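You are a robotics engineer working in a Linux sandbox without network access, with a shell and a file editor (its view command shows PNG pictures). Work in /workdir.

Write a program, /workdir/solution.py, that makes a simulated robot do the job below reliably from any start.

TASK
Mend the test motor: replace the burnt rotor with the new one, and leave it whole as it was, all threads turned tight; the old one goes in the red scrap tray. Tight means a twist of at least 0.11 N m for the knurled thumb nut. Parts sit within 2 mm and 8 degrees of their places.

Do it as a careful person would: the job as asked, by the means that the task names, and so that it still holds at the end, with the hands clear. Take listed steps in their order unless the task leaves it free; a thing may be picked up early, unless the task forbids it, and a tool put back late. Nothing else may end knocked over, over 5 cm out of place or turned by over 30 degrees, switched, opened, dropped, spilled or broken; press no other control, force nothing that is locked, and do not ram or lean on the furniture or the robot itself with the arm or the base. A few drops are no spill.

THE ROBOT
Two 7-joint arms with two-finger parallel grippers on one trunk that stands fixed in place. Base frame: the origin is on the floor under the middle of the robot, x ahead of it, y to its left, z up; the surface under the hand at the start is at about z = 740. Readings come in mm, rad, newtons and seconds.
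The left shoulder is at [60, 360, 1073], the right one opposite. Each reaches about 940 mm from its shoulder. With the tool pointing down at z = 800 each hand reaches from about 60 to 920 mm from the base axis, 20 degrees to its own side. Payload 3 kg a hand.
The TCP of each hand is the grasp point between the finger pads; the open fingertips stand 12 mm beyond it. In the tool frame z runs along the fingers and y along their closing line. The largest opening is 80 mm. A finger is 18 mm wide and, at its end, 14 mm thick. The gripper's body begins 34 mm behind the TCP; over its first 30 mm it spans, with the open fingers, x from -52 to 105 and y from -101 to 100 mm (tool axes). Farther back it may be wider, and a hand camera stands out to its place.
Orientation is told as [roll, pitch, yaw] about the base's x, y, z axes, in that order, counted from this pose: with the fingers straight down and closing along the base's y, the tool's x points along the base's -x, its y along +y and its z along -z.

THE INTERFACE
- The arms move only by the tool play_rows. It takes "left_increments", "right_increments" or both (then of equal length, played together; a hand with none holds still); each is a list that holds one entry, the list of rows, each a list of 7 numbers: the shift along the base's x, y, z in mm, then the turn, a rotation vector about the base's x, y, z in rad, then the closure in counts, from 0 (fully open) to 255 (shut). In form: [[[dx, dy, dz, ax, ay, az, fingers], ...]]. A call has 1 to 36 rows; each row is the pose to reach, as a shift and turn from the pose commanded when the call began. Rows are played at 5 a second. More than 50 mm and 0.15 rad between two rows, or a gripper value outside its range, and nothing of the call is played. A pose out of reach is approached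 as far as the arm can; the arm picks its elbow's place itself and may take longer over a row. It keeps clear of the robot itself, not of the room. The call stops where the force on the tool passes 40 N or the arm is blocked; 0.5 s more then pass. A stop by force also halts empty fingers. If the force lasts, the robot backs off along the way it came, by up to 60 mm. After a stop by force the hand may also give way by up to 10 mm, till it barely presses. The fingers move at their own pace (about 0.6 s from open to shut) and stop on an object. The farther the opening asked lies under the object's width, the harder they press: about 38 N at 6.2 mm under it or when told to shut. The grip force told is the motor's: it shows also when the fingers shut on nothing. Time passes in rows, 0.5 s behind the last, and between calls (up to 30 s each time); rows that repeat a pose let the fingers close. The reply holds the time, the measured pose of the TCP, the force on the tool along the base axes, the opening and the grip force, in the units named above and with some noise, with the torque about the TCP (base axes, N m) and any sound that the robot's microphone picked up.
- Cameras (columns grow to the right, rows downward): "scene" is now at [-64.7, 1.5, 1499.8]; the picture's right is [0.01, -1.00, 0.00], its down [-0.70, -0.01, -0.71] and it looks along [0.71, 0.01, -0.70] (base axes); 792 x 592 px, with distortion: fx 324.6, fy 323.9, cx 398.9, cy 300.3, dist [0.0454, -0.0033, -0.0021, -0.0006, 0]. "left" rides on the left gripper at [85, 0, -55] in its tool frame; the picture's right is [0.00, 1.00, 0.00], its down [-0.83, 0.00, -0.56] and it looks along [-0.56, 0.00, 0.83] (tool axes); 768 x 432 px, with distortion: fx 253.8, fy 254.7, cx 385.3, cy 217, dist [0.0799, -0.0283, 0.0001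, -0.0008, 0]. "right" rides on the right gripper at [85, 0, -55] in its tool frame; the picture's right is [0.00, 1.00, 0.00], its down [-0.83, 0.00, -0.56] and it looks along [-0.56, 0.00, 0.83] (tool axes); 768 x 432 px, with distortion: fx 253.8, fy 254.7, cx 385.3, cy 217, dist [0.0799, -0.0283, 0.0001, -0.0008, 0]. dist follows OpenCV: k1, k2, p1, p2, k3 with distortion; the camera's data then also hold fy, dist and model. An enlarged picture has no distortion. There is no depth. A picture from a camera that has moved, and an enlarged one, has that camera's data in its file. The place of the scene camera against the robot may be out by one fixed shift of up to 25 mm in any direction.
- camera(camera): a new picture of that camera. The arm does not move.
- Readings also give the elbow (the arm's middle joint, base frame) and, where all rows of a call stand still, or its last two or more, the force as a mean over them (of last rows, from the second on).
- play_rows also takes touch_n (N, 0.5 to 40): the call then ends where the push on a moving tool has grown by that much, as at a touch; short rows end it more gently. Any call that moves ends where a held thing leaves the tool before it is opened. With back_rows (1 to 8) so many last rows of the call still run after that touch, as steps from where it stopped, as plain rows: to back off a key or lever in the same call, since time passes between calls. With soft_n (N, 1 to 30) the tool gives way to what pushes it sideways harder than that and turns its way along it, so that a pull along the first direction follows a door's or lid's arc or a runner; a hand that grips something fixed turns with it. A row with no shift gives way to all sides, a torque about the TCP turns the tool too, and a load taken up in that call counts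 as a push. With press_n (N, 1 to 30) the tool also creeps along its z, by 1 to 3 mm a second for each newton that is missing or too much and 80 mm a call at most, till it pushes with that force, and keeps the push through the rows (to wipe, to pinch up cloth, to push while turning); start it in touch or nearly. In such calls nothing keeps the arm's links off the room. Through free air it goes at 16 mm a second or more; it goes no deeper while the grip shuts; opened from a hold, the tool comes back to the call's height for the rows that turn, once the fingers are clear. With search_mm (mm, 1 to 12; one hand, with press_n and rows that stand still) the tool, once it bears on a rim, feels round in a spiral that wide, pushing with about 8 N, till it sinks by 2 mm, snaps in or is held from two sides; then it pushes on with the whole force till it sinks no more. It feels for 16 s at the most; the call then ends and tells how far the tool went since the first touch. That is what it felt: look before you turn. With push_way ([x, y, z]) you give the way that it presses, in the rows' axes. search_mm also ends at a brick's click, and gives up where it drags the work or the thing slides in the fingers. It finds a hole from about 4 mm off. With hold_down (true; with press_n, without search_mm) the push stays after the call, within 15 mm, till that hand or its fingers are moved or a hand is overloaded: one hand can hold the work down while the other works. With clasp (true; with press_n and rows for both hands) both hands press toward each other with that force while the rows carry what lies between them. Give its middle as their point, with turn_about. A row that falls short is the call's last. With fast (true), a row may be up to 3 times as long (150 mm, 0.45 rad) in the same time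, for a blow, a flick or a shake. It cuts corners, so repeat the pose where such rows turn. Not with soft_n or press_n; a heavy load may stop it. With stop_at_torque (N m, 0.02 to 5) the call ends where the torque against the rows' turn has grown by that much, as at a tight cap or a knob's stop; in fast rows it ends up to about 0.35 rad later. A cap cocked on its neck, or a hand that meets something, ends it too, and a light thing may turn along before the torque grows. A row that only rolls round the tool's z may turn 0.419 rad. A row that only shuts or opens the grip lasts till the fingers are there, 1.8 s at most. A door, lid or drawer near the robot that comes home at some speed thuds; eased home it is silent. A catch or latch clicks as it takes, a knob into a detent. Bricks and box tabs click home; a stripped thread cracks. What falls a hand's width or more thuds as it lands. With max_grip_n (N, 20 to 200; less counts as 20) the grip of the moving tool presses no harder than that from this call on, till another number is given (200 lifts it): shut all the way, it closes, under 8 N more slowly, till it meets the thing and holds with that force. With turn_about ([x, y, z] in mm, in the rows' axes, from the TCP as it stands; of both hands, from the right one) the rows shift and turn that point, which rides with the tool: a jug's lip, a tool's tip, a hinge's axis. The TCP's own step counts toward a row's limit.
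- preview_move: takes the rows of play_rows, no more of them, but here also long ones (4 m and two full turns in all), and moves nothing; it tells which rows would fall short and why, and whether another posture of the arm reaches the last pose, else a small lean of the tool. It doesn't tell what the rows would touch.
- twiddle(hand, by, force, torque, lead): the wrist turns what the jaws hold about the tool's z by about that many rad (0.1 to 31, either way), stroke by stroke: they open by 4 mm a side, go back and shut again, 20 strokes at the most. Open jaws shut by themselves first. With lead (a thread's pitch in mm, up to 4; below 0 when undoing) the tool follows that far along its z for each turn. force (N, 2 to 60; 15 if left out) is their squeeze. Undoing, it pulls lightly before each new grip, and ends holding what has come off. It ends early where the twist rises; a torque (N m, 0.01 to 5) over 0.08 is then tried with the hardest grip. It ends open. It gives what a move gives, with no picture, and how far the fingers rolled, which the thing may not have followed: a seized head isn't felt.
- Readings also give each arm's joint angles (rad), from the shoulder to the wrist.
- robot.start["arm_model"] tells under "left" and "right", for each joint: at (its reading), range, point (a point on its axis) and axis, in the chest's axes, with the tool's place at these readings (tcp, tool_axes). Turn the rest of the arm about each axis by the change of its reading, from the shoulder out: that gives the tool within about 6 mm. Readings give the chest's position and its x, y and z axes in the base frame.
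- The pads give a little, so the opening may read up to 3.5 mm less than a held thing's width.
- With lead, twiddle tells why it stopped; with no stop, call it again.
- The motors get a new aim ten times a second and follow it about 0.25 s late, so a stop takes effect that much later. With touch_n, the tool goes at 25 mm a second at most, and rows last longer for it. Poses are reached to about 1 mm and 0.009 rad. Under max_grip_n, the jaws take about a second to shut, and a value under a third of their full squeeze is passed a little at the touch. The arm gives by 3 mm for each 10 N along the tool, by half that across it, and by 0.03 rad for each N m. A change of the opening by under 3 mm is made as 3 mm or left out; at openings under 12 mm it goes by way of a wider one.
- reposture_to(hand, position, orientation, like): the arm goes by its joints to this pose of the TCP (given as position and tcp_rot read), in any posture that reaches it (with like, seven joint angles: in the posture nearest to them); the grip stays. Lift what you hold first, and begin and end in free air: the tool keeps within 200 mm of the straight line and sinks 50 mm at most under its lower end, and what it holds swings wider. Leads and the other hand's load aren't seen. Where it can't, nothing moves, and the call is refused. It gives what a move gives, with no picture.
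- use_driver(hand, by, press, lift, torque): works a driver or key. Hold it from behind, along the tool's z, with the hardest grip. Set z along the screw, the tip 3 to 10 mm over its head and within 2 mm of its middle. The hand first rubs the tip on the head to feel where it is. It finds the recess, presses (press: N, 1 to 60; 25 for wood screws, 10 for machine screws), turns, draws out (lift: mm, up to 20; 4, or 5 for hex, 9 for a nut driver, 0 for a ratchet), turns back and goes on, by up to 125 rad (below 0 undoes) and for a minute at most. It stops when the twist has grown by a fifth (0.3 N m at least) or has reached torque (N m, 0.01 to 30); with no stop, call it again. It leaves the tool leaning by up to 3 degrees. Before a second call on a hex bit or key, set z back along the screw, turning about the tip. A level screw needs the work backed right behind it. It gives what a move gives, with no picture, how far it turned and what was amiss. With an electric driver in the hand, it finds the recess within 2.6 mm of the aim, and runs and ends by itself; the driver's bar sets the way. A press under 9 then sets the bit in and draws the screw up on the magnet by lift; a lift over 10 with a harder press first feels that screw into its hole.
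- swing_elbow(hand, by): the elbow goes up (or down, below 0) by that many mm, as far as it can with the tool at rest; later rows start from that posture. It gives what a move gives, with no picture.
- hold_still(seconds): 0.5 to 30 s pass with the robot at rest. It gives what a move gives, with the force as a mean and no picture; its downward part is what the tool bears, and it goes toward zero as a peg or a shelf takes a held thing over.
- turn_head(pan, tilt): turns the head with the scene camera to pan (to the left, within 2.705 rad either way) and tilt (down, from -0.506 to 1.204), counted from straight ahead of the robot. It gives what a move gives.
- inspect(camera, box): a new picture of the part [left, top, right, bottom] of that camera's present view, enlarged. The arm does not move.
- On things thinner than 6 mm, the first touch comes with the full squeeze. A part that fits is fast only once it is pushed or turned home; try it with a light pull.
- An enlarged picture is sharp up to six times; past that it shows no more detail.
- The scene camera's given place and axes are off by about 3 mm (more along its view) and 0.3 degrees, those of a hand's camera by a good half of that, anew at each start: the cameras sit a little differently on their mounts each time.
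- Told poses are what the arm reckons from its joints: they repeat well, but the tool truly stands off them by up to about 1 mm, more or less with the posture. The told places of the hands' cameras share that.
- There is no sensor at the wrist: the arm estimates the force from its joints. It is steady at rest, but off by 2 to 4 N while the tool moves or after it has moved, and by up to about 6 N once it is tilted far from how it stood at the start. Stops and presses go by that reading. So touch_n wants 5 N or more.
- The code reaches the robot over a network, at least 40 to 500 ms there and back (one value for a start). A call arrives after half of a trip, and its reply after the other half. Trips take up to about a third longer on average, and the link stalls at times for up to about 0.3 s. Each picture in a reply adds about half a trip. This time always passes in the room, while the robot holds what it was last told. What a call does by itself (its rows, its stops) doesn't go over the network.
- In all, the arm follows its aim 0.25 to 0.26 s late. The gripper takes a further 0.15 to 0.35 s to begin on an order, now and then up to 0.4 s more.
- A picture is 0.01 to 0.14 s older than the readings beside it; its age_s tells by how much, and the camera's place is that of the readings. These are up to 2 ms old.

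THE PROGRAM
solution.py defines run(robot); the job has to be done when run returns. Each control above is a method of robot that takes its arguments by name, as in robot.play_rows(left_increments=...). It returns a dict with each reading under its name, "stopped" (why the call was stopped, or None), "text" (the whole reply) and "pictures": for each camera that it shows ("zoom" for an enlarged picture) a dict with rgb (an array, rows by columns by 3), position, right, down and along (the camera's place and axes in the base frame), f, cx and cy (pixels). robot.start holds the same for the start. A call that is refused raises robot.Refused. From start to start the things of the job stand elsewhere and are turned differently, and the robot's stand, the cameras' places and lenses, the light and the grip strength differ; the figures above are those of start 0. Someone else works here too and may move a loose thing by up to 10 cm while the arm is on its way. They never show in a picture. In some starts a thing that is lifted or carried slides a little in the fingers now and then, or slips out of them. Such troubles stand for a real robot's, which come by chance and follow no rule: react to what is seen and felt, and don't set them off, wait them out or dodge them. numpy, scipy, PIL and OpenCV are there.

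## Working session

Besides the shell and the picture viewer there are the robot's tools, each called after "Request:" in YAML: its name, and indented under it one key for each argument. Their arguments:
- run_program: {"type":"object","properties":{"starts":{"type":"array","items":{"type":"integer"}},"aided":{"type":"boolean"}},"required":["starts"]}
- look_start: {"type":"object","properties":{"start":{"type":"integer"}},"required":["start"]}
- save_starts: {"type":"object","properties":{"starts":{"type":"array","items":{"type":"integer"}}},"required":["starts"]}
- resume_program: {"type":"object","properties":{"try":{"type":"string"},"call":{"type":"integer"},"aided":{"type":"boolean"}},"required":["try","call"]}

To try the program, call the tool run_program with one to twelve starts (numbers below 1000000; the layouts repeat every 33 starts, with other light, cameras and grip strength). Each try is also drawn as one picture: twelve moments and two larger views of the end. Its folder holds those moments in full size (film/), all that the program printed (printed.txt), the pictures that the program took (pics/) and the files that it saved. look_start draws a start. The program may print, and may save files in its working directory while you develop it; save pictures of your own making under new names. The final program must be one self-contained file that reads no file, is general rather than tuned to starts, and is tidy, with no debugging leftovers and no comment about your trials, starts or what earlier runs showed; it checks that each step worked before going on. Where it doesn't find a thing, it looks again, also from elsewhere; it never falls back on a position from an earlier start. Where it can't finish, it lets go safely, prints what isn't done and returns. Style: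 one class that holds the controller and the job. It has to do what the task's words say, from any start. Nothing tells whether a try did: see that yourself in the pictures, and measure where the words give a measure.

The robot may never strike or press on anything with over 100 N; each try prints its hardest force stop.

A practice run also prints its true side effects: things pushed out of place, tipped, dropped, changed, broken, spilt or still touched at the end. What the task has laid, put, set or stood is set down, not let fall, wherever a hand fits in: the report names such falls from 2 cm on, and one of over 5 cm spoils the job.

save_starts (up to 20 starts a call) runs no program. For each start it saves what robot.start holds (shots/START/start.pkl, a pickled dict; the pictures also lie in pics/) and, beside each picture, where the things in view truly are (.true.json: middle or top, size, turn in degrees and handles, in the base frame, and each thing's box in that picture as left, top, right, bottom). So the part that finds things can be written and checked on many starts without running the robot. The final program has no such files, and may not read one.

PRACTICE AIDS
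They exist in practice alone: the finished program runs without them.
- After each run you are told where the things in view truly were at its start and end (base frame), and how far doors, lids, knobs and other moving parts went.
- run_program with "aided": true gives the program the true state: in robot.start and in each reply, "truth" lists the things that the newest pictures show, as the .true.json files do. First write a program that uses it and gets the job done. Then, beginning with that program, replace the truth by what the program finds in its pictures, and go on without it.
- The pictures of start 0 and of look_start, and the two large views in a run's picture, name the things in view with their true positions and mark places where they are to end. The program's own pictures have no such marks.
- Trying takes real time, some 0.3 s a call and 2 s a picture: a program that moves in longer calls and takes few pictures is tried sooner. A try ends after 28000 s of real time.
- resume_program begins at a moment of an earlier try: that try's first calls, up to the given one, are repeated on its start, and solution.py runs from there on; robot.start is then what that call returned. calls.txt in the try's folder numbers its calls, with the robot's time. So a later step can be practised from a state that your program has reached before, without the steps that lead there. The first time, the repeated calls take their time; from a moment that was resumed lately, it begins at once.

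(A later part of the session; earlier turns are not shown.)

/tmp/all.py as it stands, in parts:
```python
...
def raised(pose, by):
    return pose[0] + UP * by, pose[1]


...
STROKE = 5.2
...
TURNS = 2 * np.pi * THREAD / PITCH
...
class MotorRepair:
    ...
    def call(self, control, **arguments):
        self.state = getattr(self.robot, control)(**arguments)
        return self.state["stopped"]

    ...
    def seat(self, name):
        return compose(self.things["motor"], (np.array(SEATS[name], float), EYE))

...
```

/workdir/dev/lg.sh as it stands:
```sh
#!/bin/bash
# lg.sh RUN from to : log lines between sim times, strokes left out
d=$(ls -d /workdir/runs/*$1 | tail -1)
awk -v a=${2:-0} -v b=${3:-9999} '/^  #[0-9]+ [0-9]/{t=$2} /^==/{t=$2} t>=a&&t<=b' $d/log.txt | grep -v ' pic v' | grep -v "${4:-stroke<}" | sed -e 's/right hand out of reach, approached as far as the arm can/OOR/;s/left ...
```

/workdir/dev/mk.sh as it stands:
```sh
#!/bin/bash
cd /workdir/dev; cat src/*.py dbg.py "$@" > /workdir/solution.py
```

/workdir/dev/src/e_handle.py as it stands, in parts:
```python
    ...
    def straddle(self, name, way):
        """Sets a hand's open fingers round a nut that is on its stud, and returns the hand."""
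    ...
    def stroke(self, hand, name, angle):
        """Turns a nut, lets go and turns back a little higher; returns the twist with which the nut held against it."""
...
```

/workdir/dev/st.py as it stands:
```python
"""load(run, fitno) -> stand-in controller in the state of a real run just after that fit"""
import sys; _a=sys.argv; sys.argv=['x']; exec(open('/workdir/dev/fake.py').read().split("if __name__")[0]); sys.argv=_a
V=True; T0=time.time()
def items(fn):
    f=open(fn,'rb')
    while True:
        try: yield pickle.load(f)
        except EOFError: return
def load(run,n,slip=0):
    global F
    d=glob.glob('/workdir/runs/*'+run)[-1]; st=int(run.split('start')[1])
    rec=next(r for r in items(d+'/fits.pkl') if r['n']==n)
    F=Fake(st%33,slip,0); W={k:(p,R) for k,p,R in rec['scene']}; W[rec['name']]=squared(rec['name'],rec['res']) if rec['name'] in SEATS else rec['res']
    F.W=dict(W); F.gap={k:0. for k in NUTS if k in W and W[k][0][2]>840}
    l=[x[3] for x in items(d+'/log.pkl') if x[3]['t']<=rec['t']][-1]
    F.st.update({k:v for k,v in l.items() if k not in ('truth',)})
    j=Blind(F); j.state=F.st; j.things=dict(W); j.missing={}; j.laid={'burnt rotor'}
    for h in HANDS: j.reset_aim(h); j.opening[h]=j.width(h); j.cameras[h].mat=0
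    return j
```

```bash
cd /workdir/dev; grep -n "twist\|screw_on\|straddle" /workdir/runs/031_start109/log.txt | grep -v 'stroke<\|twist<' | tail -30 | cut -c1-150; tail -32 /workdir/runs/031_start109/log.txt | cut -c1-170 | head -18; ls /workdir/runs | head -30 | tr '\n' ' '
```

```text
454:  #266 628.4 start_thread<screw_on l 1 [771.1, -3.5, 860.9] [0.003, 0.005, 2.424] F [-2.0, -1.6, 3.7] w 17.0 46.2 q2 0.449 q6 -3.259 
457:  #269 632.8 travel<straddle l swing_elbow [771.8, -2.8, 909.2] [0.003, 0.003, 2.424] F [-2.4, -2.3, -1.0] w 27.0 0.1 q2 0.215 q6 -3.33 ['left han
458:  #270 637.8 travel<straddle l 21 [770.4, -2.1, 907.8] [-0.003, -0.003, -1.256] F [-0.5, -0.7, 0.6] w 27.0 0.1 q2 -0.089 q6 -0.813 
459:  #271 642.9 travel<straddle l 21 [770.7, -1.7, 905.4] [-0.002, -0.004, 1.342] F [-1.5, -0.1, -0.3] w 27.0 0.1 q2 -0.389 q6 1.705 
463:  #273 644.5 straddle<screw_on l 1 [770.3, -2.0, 876.3] [-0.003, -0.002, 1.341] F [-1.9, -0.5, 0.1] w 27.0 0.1 q2 -0.449 q6 1.681 
464:  #274 646.4 feel<straddle l 6 [770.5, -2.0, 860.5] [-0.001, -0.002, 1.341] F [-1.5, -1.9, 0.3] w 27.0 0.0 q2 -0.443 q6 1.682 
468:  twist -0.03 after 5.2 sum 10.4
472:  twist -0.01 after 5.2 sum 15.6
476:  twist 0.03 after 5.2 sum 20.8
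480:  twist -0.01 after 5.2 sum 26.0
484:  twist 0.09 after 5.2 sum 31.2
488:  twist 0.02 after 4.8 sum 36.0
492:  twist 0.00 after 0.9 sum 36.9
496:  twist -0.01 after 0.8 sum 37.7
500:  twist 0.02 after 1.2 sum 38.9
504:  twist -0.02 after 1.1 sum 40.0
508:  twist 0.22 after 0.9 sum 40.9
512:  twist 0.10 after 0.8 sum 41.8
516:  twist 0.00 after 1.2 sum 42.5
520:  twist 0.09 after 1.1 sum 42.5
524:  twist 0.06 after 0.9 sum 42.5
528:  twist 0.09 after 0.8 sum 42.5
532:  twist 0.02 after 1.2 sum 42.5
536:  twist 0.05 after 1.1 sum 42.5
540:  twist 0.25 after 0.9 sum 42.5
544:  twist 0.07 after 0.8 sum 42.5
548:  twist -0.01 after 1.2 sum 42.5
552:  twist 0.02 after 1.1 sum 42.5
556:  twist 0.18 after 0.9 sum 42.5
558:  #345 811.4 release<screw_on l 4 [771.0, -2.3, 911.1] [-0.002, 0.0, 1.342] F [-0.8, -1.1, -0.6] w 26.6 0.0 q2 -0.396 q6 1.707 
  #328 778.8 stroke<stroke l 5 [770.7, -2.1, 860.1] [-0.002, 0.0, 1.34] F [-1.1, -1.6, -1.2] w 26.6 0.1 q2 -0.429 q6 1.686 
  twist 0.05 after 1.1 sum 42.5
  #329 781.2 twist<stroke l 7 [770.3, -2.4, 860.1] [0.0, 0.0, 0.406] F [-2.1, -1.9, -0.2] w 16.6 46.2 q2 -0.297 q6 0.789 
  #330 782.8 stroke<stroke l 3 [770.3, -2.4, 860.1] [0.0, 0.0, 0.398] F [-1.4, -2.1, -0.2] w 26.6 0.1 q2 -0.295 q6 0.78 
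  #331 784.6 stroke<stroke l 5 [770.8, -1.8, 860.4] [-0.004, -0.002, 1.344] F [-2.1, -1.0, -0.1] w 26.6 0.0 q2 -0.4 q6 1.696 
  twist 0.25 after 0.9 sum 42.5
  #332 787.0 twist<stroke l 6 [770.7, -2.5, 860.1] [-0.002, 0.0, 0.532] F [-1.6, -1.6, -0.9] w 16.6 45.7 q2 -0.353 q6 0.899 
  #333 788.8 stroke<stroke l 3 [770.7, -2.5, 860.1] [-0.002, 0.0, 0.532] F [-0.7, -1.7, -0.8] w 26.6 0.1 q2 -0.353 q6 0.899 
  #334 790.3 stroke<stroke l 4 [770.7, -2.1, 860.6] [0.0, -0.004, 1.34] F [0.2, -1.4, -0.1] w 26.6 0.1 q2 -0.436 q6 1.686 
  twist 0.07 after 0.8 sum 42.5
  #335 792.9 twist<stroke l 7 [771.1, -2.6, 860.3] [0.0, -0.005, 0.145] F [-1.7, -2.5, -0.5] w 16.6 46.2 q2 -0.267 q6 0.536 
  #336 794.7 stroke<stroke l 3 [771.1, -2.5, 860.3] [0.0, -0.005, 0.145] F [-1.1, -1.4, -0.5] w 26.6 0.0 q2 -0.267 q6 0.536 
  #337 796.5 stroke<stroke l 5 [770.6, -1.5, 861.0] [0.0, -0.004, 1.344] F [-1.0, -1.7, -0.2] w 26.6 0.1 q2 -0.401 q6 1.696 
  twist -0.01 after 1.2 sum 42.5
  #338 799.1 twist<stroke l 7 [770.9, -2.3, 861.2] [-0.002, -0.002, 0.274] F [-2.1, -3.2, 2.5] w 16.6 46.0 q2 -0.309 q6 0.653 
  #339 800.7 stroke<stroke l 3 [771.0, -2.2, 860.2] [-0.002, -0.002, 0.274] F [-2.2, -0.7, 0.4] w 26.6 0.0 q2 -0.307 q6 0.653 
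  #340 802.7 stroke<stroke l 5 [771.0, -1.6, 859.8] [0.002, -0.001, 1.346] F [-1.2, 0.5, -0.9] w 26.6 0.0 q2 -0.422 q6 1.691 
  twist 0.02 after 1.1 sum 42.5
002_start1 004_start0 005_start0 006_start0 007_start0 008_start0 009_start0 010_start0 011_start0 012_start0 013_start0 014_start0 014_start10 014_start13 014_start14 014_start2 014_start20 014_start21 014_start25 014_start29 014_start31 014_start5 014_start9 015_start0 015_start1 015_start10 015_start2 016_start0 016_start1 016_start2 
```

```bash
cd /workdir/dev; sed -n 459,464p /workdir/runs/031_start109/log.txt | cut -c1-120; cat > /tmp/code.txt <<'E'
n='right nut'; j.turned[n]=5.2; j.things[n]=raised(j.seat(n),4.2); h=j.straddle(n,1)
    def yaw():
        l=j.robot.r.inspect(camera=h,box=[300,200,460,330]); T=[t for t in l['truth'] if t['name']=='knurled thumb nut' and 'centre' in t]; t=min(T,key=lambda t:np.linalg.norm(t['centre']-j.seat(n)[0])); return t['yaw'],t['centre']
    for k in range(16):
        a=np.clip(TURNS-2.5-j.turned[n],1.2-0.13*(k%4),STROKE); t=j.stroke(h,n,a); print('stroke %.2f twist %.2f'%(a,t),*yaw())
    for tq in (0.11,0.14,0.18,0.25,0.35):
        s=j.call('twiddle',hand=h,by=2.5,force=60,torque=tq,lead=0.8); print(tq,s,[x for x in j.state['text'].split(chr(10)) if not x.startswith(('left_','right_','chest','head'))],j.state[h+'_wrist_torque'],*yaw())
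E
grep -n "fit.*look right nut" /workdir/runs/031_start109/log.txt | tail -3 | cut -c1-100
```

```text
  #271 642.9 travel<straddle l 21 [770.7, -1.7, 905.4] [-0.002, -0.004, 1.342] F [-1.5, -0.1, -0.3] w 27.0 0.1 q2 -0.389
  #272 pic v044.png
  fit142 see_motor motor q 0.71 at [770.5  30.7 739.7] z [0. 0. 1.] moved [ 0.3 -0.2 -0.3] [-0.  0.  0.] ERR [ 0.5  0.7 
  fit143 look right nut q 0.95 at [770.6  -2.4 851.3] z [-0.  0.  1.] moved [-0.1 -0.1 -1.2] [-0. -0. -0.] ERR [ 0.6  0.
  #273 644.5 straddle<screw_on l 1 [770.3, -2.0, 876.3] [-0.003, -0.002, 1.341] F [-1.9, -0.5, 0.1] w 27.0 0.1 q2 -0.449
  #274 646.4 feel<straddle l 6 [770.5, -2.0, 860.5] [-0.001, -0.002, 1.341] F [-1.5, -1.9, 0.3] w 27.0 0.0 q2 -0.443 q6 
437:  fit137 look right nut q 0.84 at [719.7 269.3 746.9] z [0. 0. 1.] moved [ 0.2 -0.1  0.1] [-0.01
462:  fit143 look right nut q 0.95 at [770.6  -2.4 851.3] z [-0.  0.  1.] moved [-0.1 -0.1 -1.2] [-0
561:  fit145 look right nut q 0.88 at [769.9  -3.2 848.3] z [-0.  0.  1.] moved [-0.   0.1 -0.2] [-0
```

```bash
cd /workdir/dev; export OMP_NUM_THREADS=1; python mkres.py 031_start109 143 "$(cat /tmp/code.txt)"; tail -12 /workdir/solution.py | cut -c1-140
```

```text
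resume 031_start109 call 271
def run(robot):
    j=Res(_Rob(robot)); j.things=dict(_ST['things']); j.missing={}; j.opening=dict(_ST['opening']); j.laid={'burnt rotor'}
    def step(f,*a):
        for _ in range(6):
            if j.attempt(j.tidy_up) and j.attempt(f,*a): return print('done',f.__name__,*a)
    n='right nut'; j.turned[n]=5.2; j.things[n]=raised(j.seat(n),4.2); h=j.straddle(n,1)
    def yaw():
        l=j.robot.r.inspect(camera=h,box=[300,200,460,330]); T=[t for t in l['truth'] if t['name']=='knurled thumb nut' and 'centre' in t]; 
    for k in range(16):
        a=np.clip(TURNS-2.5-j.turned[n],1.2-0.13*(k%4),STROKE); t=j.stroke(h,n,a); print('stroke %.2f twist %.2f'%(a,t),*yaw())
    for tq in (0.11,0.14,0.18,0.25,0.35):
        s=j.call('twiddle',hand=h,by=2.5,force=60,torque=tq,lead=0.8); print(tq,s,[x for x in j.state['text'].split(chr(10)) if not x.starts
```

Request:
resume_program:
  try: "031_start109"
  call: 271
  aided: true

```text
start 109: the program ran to its end; ended at 842 s after 79 calls; force stops 0; side effects: none; picture: runs/032_start109/film.png
truly, at the start (base frame, mm): motor frame middle [770.0, 30.0, 798.0], turned 90.0 degrees; field stator middle [770.0, 30.0, 793.0], turned 90.0 degrees; new rotor middle [886.0, -131.0, 754.0], turned 108.0 degrees; bearing bridge middle [770.0, 30.0, 827.0], turned 90.0 degrees; knurled thumb nut middle [770.0, -3.0, 848.0], turned 90.0 degrees; knurled thumb nut middle [770.0, 63.0, 848.0], turned 90.0 degrees; burnt rotor middle [770.0, 30.0, 798.0], turned 90.0 degrees; red scrap tray top [749.0, 158.0, 743.0], turned 1.0 degrees; leaflet middle [525.0, 38.0, 873.0], turned 92.0 degrees; rotor holder middle [770.0, -150.0, 748.0], turned 90.0 degrees; red scrap tray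 middle [749.0, 158.0, 760.0], turned 1.0 degrees
truly, at the end (base frame, mm): motor frame middle [770.0, 30.0, 798.0], turned 89.0 degrees; field stator middle [769.0, 30.0, 793.0], turned 89.0 degrees; new rotor middle [770.0, 30.0, 798.0], turned 176.0 degrees; bearing bridge middle [770.0, 30.0, 827.0], turned 89.0 degrees; knurled thumb nut middle [770.0, -3.0, 848.0], turned -45.0 degrees; knurled thumb nut middle [770.0, 63.0, 848.0], turned -171.0 degrees; burnt rotor middle [750.0, 156.0, 758.0], turned 1.0 degrees; red scrap tray top [749.0, 158.0, 743.0], turned 1.0 degrees; rotor holder middle [770.0, -150.0, 748.0], turned 90.0 degrees; red scrap tray middle [749.0, 158.0, 760.0], turned 1.0 degrees; leaflet middle [525.0, 38.0, 873.0], turned 92.0 degrees
stroke 5.20 twist -0.03 80.0 [770.0, -3.0, 852.0]
stroke 5.20 twist -0.02 143.0 [770.0, -3.0, 851.0]
stroke 5.20 twist -0.04 -152.0 [770.0, -3.0, 850.0]
stroke 5.20 twist -0.02 -88.0 [770.0, -3.0, 850.0]
stroke 5.20 twist -0.01 -25.0 [770.0, -3.0, 849.0]
stroke 4.78 twist 0.04 61.0 [770.0, -3.0, 848.0]
stroke 0.94 twist 0.03 8.0 [770.0, -3.0, 848.0]
stroke 0.81 twist 0.07 -38.0 [770.0, -3.0, 848.0]
stroke 1.20 twist -0.01 -45.0 [770.0, -3.0, 848.0]
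stroke 1.07 twist 0.18 -45.0 [770.0, -3.0, 848.0]
stroke 0.94 twist 0.22 -45.0 [770.0, -3.0, 848.0]
stroke 0.81 twist 0.03 -45.0 [770.0, -3.0, 848.0]
stroke 1.20 twist -0.04 -45.0 [770.0, -3.0, 848.0]
stroke 1.07 twist 0.10 -45.0 [770.0, -3.0, 848.0]
stroke 0.94 twist 0.22 -45.0 [770.0, -3.0, 848.0]
stroke 0.81 twist 0.14 -45.0 [770.0, -3.0, 848.0]
0.11 the twist at the wrist rose to the torque asked for ['t: 789.3', 'fingers rolled: 0.017', 'strokes: 2', 'stopped: the twist at the wrist rose to the torque asked for'] [0.1, -0.02, -0.07] -41.0 [770.0, -3.0, 848.0]
0.14 the twist at the wrist rose to the torque asked for ['t: 802.8', 'fingers rolled: 0.035', 'strokes: 2', 'stopped: the twist at the wrist rose to the torque asked for'] [0.24, -0.02, 0.0] -42.0 [770.0, -3.0, 848.0]
0.18 the twist at the wrist rose to the torque asked for ['t: 816.3', 'fingers rolled: 0.035', 'strokes: 2', 'stopped: the twist at the wrist rose to the torque asked for'] [0.27, -0.1, -0.04] -44.0 [770.0, -3.0, 848.0]
0.25 the twist at the wrist rose to the torque asked for ['t: 831.1', 'fingers rolled: 0.401', 'strokes: 2', 'stopped: the twist at the wrist rose to the torque asked for'] [0.04, -0.01, 0.12] -44.0 [770.0, -3.0, 848.0]
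0.35 None ['t: 841.0', 'fingers rolled: 2.496', 'strokes: 2'] [0.13, -0.11, -0.07] -45.0 [770.0, -3.0, 848.0]
```

```bash
cd /workdir/dev; grep -n -i "twiddle" old/src1/*.py bak/*/*.py | grep -v 'by=-31' | cut -c1-200 | head; cd /workdir/runs; grep -h "twiddle" 0{15,16,17,18,19}*/log.txt | grep -v 'come off' | sed 's/  */ /g' | awk '{ $6="";$7="";$8="";$9="";$10="";$11=""; print}' | cut -c1-230 | head -30; grep -h -o "w [0-9.]* [0-9.]* q2" 031*/log.txt | awk '$3>20{print int($3/3)*3}' | sort -n | uniq -c
```

```text
bak/src1/e_handle.py:288:    def twiddle(self, hand, way, **options):
bak/src1/e_handle.py:291:            stopped = self.call("twiddle", hand=hand, by=way * 18, lead=way * PITCH, force=30, **options)
bak/src1/e_handle.py:303:        if "come off" not in self.twiddle(hand, -1):
bak/src1/e_handle.py:324:        tight = "torque" in self.twiddle(hand, 1, torque=0.2)
bak/src_019/e_handle.py:297:    def twiddle(self, hand, way, **options):
bak/src_019/e_handle.py:300:            stopped = self.call("twiddle", hand=hand, by=way * 18, lead=way * PITCH, force=30, **options)
bak/src_019/e_handle.py:312:        if "come off" not in self.twiddle(hand, -1):
bak/src_019/e_handle.py:334:        tight = "torque" in self.twiddle(hand, 1, torque=0.2)
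#191 469.0 twiddle<screw_on r twiddle       F [-0.8, 0.9, -0.9] w 28.1 0.1 q2 0.045 q6 -0.387 ['fingers rolled: 9.896', 'strokes: 5', 'stopped: the twist at the wrist rose to the torque asked for']
#226 566.9 twiddle<screw_on r twiddle       F [-0.6, 1.7, 2.5] w 27.9 0.1 q2 -0.133 q6 0.588 ['fingers rolled: 7.714', 'strokes: 4', 'stopped: the twist at the wrist rose to the torque asked for']
#199 556.0 twiddle<screw_on l twiddle       F [-0.5, 0.8, 0.5] w 0.0 0.1 q2 0.084 q6 -0.258 ['fingers rolled: 8.378', 'strokes: 3', 'stopped: the grip shut on nothing']
#209 503.1 twiddle<screw_on r twiddle       F [-1.9, 0.5, 0.9] w 0.0 19.8 q2 -0.143 q6 0.01 ['fingers rolled: 7.261', 'strokes: 3', 'stopped: the grip shut on nothing']
#218 528.9 twiddle<screw_on r twiddle       F [0.2, -0.1, 2.2] w 27.9 0.0 q2 0.368 q6 -2.902 ['fingers rolled: 0.192', 'strokes: 2', 'stopped: the twist at the wrist rose to the torque asked for']
#264 664.6 twiddle<screw_on r twiddle       F [-1.4, 2.5, 1.7] w 27.9 0.0 q2 -0.182 q6 -0.23 ['fingers rolled: 7.086', 'strokes: 4', 'stopped: the twist at the wrist rose to the torque asked for']
#183 505.6 twiddle<screw_on l twiddle       F [-0.8, -0.2, 2.4] w 0.0 26.1 q2 0.15 q6 -0.382 ['fingers rolled: 11.694', 'strokes: 4', 'stopped: the grip shut on nothing']
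#202 554.9 twiddle<screw_on r twiddle       F [-0.2, 0.3, 0.1] w 0.0 28.1 q2 0.133 q6 -1.051 ['fingers rolled: 11.694', 'strokes: 4', 'stopped: the grip shut on nothing']
#189 464.7 twiddle<screw_on l twiddle       F [1.4, 0.7, -2.5] w 27.9 0.0 q2 0.291 q6 -1.393 ['fingers rolled: 7.383', 'strokes: 4', 'stopped: the twist at the wrist rose to the torque asked for']
#223 536.7 twiddle<screw_on l twiddle       F [-0.1, 2.6, -0.8] w 0.0 18.2 q2 -0.162 q6 1.766 ['fingers rolled: 0.0', 'strokes: 0', 'stopped: the jaws are shut, and hold nothing']
#191 450.7 twiddle<screw_on r twiddle       F [0.4, 1.0, 1.3] w 27.9 0.1 q2 -0.297 q6 0.501 ['fingers rolled: 7.627', 'strokes: 4', 'stopped: the twist at the wrist rose to the torque asked for']
#228 561.9 twiddle<screw_on r twiddle       F [0.6, 1.1, 0.9] w 28.1 0.1 q2 -0.037 q6 -0.63 ['fingers rolled: 6.37', 'strokes: 4', 'stopped: the twist at the wrist rose to the torque asked for']
#185 509.4 twiddle<screw_on l twiddle       F [-1.0, -0.2, -1.5] w 27.8 0.0 q2 0.332 q6 -1.916 ['fingers rolled: 7.54', 'strokes: 4', 'stopped: the twist at the wrist rose to the torque asked for']
#223 639.0 twiddle<screw_on r twiddle       F [-1.1, -1.6, -3.4] w 27.6 0.1 q2 -0.113 q6 -0.103 ['fingers rolled: 6.999', 'strokes: 4', 'stopped: the twist at the wrist rose to the torque asked for']
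#183 520.2 twiddle<screw_on l twiddle       F [-0.3, 0.7, 0.8] w 27.9 0.1 q2 0.457 q6 -2.019 ['fingers rolled: 17.174', 'strokes: 7', 'stopped: the twist at the wrist rose to the torque asked for']
#193 578.0 twiddle<screw_on l twiddle       F [-0.1, 0.5, -0.3] w 27.3 0.1 q2 0.093 q6 -0.344 ['fingers rolled: 6.37', 'strokes: 5', 'stopped: the twist at the wrist rose to the torque asked for']
#224 709.3 twiddle<screw_on l twiddle       F [-1.3, 1.7, 0.8] w 27.9 0.0 q2 0.145 q6 -0.424 ['fingers rolled: 17.994', 'strokes: 7']
#225 736.9 twiddle<screw_on l twiddle       F [-1.3, 1.2, 0.7] w 27.9 0.1 q2 0.288 q6 -1.208 ['fingers rolled: 3.578', 'strokes: 4', 'stopped: the twist at the wrist rose to the torque asked for']
#189 543.3 twiddle<screw_on r twiddle       F [-0.5, 1.8, -0.2] w 27.7 0.1 q2 0.204 q6 -0.871 ['fingers rolled: 17.994', 'strokes: 8']
#190 605.6 twiddle<screw_on r twiddle       F [-0.2, 0.9, -0.6] w 27.5 0.1 q2 0.096 q6 -0.623 ['fingers rolled: 7.103', 'strokes: 8', 'stopped: the twist at the wrist rose to the torque asked for']
#227 761.6 twiddle<screw_on r twiddle       F [-2.1, 1.1, -1.2] w 27.5 0.0 q2 0.428 q6 -2.243 ['fingers rolled: 13.299', 'strokes: 8', 'stopped: the twist at the wrist rose to the torque asked for']
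#210 537.6 twiddle<screw_on l twiddle       F [1.6, 0.2, -0.1] w 16.5 26.9 q2 1.527 q6 -3.639 ['fingers rolled: 9.599', 'strokes: 8', 'stopped: the arm has no room for the strokes']
#183 447.3 twiddle<screw_on l twiddle       F [-1.4, -0.3, 0.4] w 27.8 0.1 q2 0.445 q6 -1.773 ['fingers rolled: 7.261', 'strokes: 4', 'stopped: the twist at the wrist rose to the torque asked for']
#218 571.7 twiddle<screw_on l twiddle       F [-0.6, -1.0, -0.5] w 27.0 0.1 q2 0.26 q6 -1.051 ['fingers rolled: 13.369', 'strokes: 6', 'stopped: the twist at the wrist rose to the torque asked for']
      1 21
     40 24
     23 27
     91 33
    245 36
    360 39
     50 42
    332 45
    160 48grep: 017*/log.txt: No such file or directory
grep: 018*/log.txt: No such file or directory
```

```bash
cd /workdir/dev; W=210 ./lg.sh 031_start100 495 560 | grep -v 'spot ' | head -50
```

```text
 #238 498.7 travel<take_turn l 17 [600.1,440.4,1081.0] [-0.001,0.0,-0.005] F [0.8,0.3,0.0] w 26.5 0.1 -0.445 -0.148 
 #239 499.6 travel<approach r swing_elbow [599.5,-439.9,1080.5] [-0.004,0.005,0.0] F [0.6,0.1,-1.0] w 35.6 0.1 -0.752 -0.136 ['OOR: row 1']
 #240 504.5 travel<approach r 21 [762.9,-324.6,893.1] [0.094,0.133,2.386] F [-0.7,-0.7,0.5] w 29.6 0.1 -0.302 -2.307 
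 #241 506.9 travel<approach r 9 [840.1,-270.7,805.0] [0.0,-0.002,-2.878] F [-0.5,-0.4,-1.0] w 29.6 0.0 -0.009 -3.293 
 fit93 look right nut q 0.57 at [ 840.2 -270.2 747.2] z [-0. 0. 1.] moved [0.3 0.2 0.2] [-0. -0. 0.03] ERR [ 0.2 -0.2 1.2] tilt 0
 #243 508.0 pick<pick r 1 [840.3,-270.1,785.8] [0.0,0.0,-2.88] F [0.3,0.1,-0.4] w 29.6 0.1 -0.005 -3.29 
 #244 510.0 feel<pick r 7 [840.5,-270.2,756.3] [0.002,0.0,-2.88] F [1.0,-0.8,0.0] w 29.6 0.1 0.0 -3.29 
 #245 511.1 jaws<shut r 1 [840.5,-270.2,756.0] [0.002,0.0,-2.88] F [0.9,-0.8,-0.2] w 16.9 47.1 0.0 -3.29 
 #246 512.5 pick<pick r 4 [840.6,-270.4,785.5] [0.0,-0.002,-2.88] F [0.4,0.7,-1.3] w 16.9 46.5 0.003 -3.288 
 #247 516.1 travel<start_thread r 15 [768.9,-50.1,882.2] [0.0,0.004,-2.493] F [0.9,-0.2,-2.0] w 16.4 47.4 0.106 -3.339 
 #248 516.9 line_up<start_thread r 1 [770.2,-50.7,882.1] [0.0,0.003,-2.484] F [0.9,0.0,-1.9] w 16.4 47.1 0.108 -3.349 
 fit94 see_load right nut q 0.21 at [770. -50.5 875.9] z [0.19 0.15 0.97] moved [0. 0.2 2.1] [-0.15 0.2 0. ] ERR [ 0. -0.5 11.9] tilt 1
!! TROUBLE the right nut has shifted in the fingers
 #250 520.6 travel<approach r 13 [690.1,-209.7,785.4] [0.002,0.0,-2.618] F [0.4,-0.8,-1.3] w 16.4 47.0 0.045 -3.396 
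 fit95 see_load right nut q 0.69 at [ 690.2 -210. 769.2] z [-0.04 -0.02 1. ] moved [ 0.2 -0. -7.8] [ 0.02 -0.04 0. ] ERR [ 0.2 -1. 1.2] tilt 1
 #252 521.5 set_down<put_aside r 1 [690.5,-209.6,775.6] [0.002,-0.044,-2.618] F [0.5,0.5,-0.6] w 16.4 47.3 0.038 -3.384 
 #253 523.0 feel<set_down r 5 [690.8,-209.9,764.2] [0.002,-0.044,-2.618] F [-2.2,-1.8,4.9] w 16.4 47.6 0.04 -3.382 
 #254 524.4 jaws<release r 1 [690.8,-209.9,764.1] [0.002,-0.044,-2.618] F [-0.2,-0.7,0.0] w 30.4 0.1 0.04 -3.382 
 #255 525.8 release<set_down r 4 [691.9,-208.4,811.9] [0.002,-0.044,-2.618] F [-0.2,-0.9,-2.0] w 30.4 0.1 0.056 -3.379 
 fit96 look right nut q 0.68 at [ 689. -211.1 746.9] z [-0. -0. 1.] moved [-1. -1.1 0.3] [ 0. -0. 0.01] ERR [ 0. -1.1 0.9] tilt 0
== 525.8 screw_on right nut cpu 19
 pick right right nut cost 0.0 [0. 0. 8.5] [ 0. 0. -1.]
 #257 527.2 travel<approach r 3 [689.4,-210.8,805.8] [0.0,-0.002,-2.618] F [0.7,-0.1,-0.2] w 30.4 0.0 0.065 -3.391 
 fit97 look right nut q 0.66 at [ 689.1 -210.8 747. ] z [-0. -0. 1.] moved [0.1 0.3 0.1] [ 0. -0. 0.01] ERR [ 0.1 -0.8 1. ] tilt 0
 #259 528.1 pick<pick r 1 [688.7,-210.9,785.4] [-0.004,0.009,-2.616] F [0.0,0.8,1.1] w 30.4 0.1 0.07 -3.391 
 #260 529.9 feel<pick r 6 [689.3,-211.2,754.9] [0.004,0.002,-2.618] F [-0.1,0.2,0.6] w 30.4 0.1 0.065 -3.377 
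 #261 531.1 jaws<shut r 1 [689.2,-211.3,754.5] [0.004,0.002,-2.618] F [0.1,0.2,0.4] w 16.6 47.1 0.065 -3.377 
 #262 532.4 pick<pick r 4 [688.9,-211.6,785.0] [0.004,0.002,-2.616] F [0.6,0.8,-1.5] w 16.6 47.0 0.054 -3.391 
 #263 535.6 travel<start_thread r 13 [769.9,-50.6,881.4] [-0.003,-0.002,-2.487] F [0.0,-0.7,-0.7] w 16.6 46.4 0.119 -3.341 
 #264 536.4 line_up<start_thread r 1 [769.9,-50.6,881.3] [-0.002,-0.002,-2.489] F [-0.2,-0.8,-0.4] w 16.6 46.7 0.119 -3.341 
 fit98 see_load right nut q 0.86 at [769.8 -50.9 873.9] z [-0. -0.01 1. ] moved [-0.2 -0.1 0.3] [ 0.01 -0.01 0. ] ERR [-0.2 -0.9 0.9] tilt 0
 fit99 see_motor motor q 0.59 at [769.7 -20.3 740.4] z [0. 0. 1.] moved [ 0.2 -2.4 0.4] [-0. 0. -0.] ERR [-0.3 -0.3 0.4] tilt 0
 #266 537.6 line_up<start_thread r 2 [769.7,-53.6,868.2] [-0.002,-0.002,-2.489] F [-0.8,-0.8,-0.9] w 16.6 47.2 0.119 -3.342 
 fit100 see_load right nut q 0.84 at [769.6 -54. 860.9] z [ 0. -0. 1.] moved [-0.1 -0.1 -0. ] [-0. 0. 0.] ERR [-0.4 -1. 0.9] tilt 0
 fit101 see_motor motor q 0.55 at [769.6 -20.5 740.5] z [-0. 0. 1.] moved [-0.1 -0.3 0.5] [-0. -0. -0.] ERR [-0.4 -0.5 0.5] tilt 0
 #268 538.6 line_up<start_thread r 1 [769.8,-53.5,868.5] [-0.002,-0.002,-2.489] F [-0.7,-0.8,-1.1] w 16.6 47.1 0.119 -3.342 
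 #269 541.2 press<start_thread r 10 [770.2,-53.6,860.7] [-0.002,0.0,-2.489] F [-2.4,-1.5,5.0] w 16.6 47.1 0.12 -3.342 
 #270 546.2 twist<start_thread r 17 [770.3,-53.9,860.2] [0.005,-0.002,-1.405] F [-0.3,-1.8,4.3] w 16.6 46.9 -0.572 1.593 
 #271 546.9 start_thread<screw_on r 1 [770.2,-53.9,860.2] [0.005,-0.002,-1.405] F [0.4,-1.7,2.7] w 16.6 47.0 -0.572 1.593 
 #272 548.5 jaws<release r 1 [770.4,-54.0,860.1] [0.003,-0.002,-1.403] F [0.0,0.4,-0.8] w 26.8 0.1 -0.572 1.593 
 #273 549.9 release<start_thread r 4 [769.6,-53.4,907.9] [0.003,-0.002,-1.405] F [0.1,-1.4,-0.4] w 26.8 0.1 -0.586 1.606 
 #274 551.4 travel<straddle r swing_elbow [769.2,-52.8,908.6] [0.003,-0.002,-1.403] F [0.6,-0.1,-0.7] w 26.8 0.0 -0.119 1.77 ['OOR: row 1']
 #275 556.2 travel<straddle r 21 [769.9,-53.9,906.9] [-0.007,0.003,1.197] F [-0.4,0.6,-1.5] w 26.8 0.0 0.284 -0.682 
```

```bash
cd /workdir/dev; ./mk.sh
```

```text
(no output)
```

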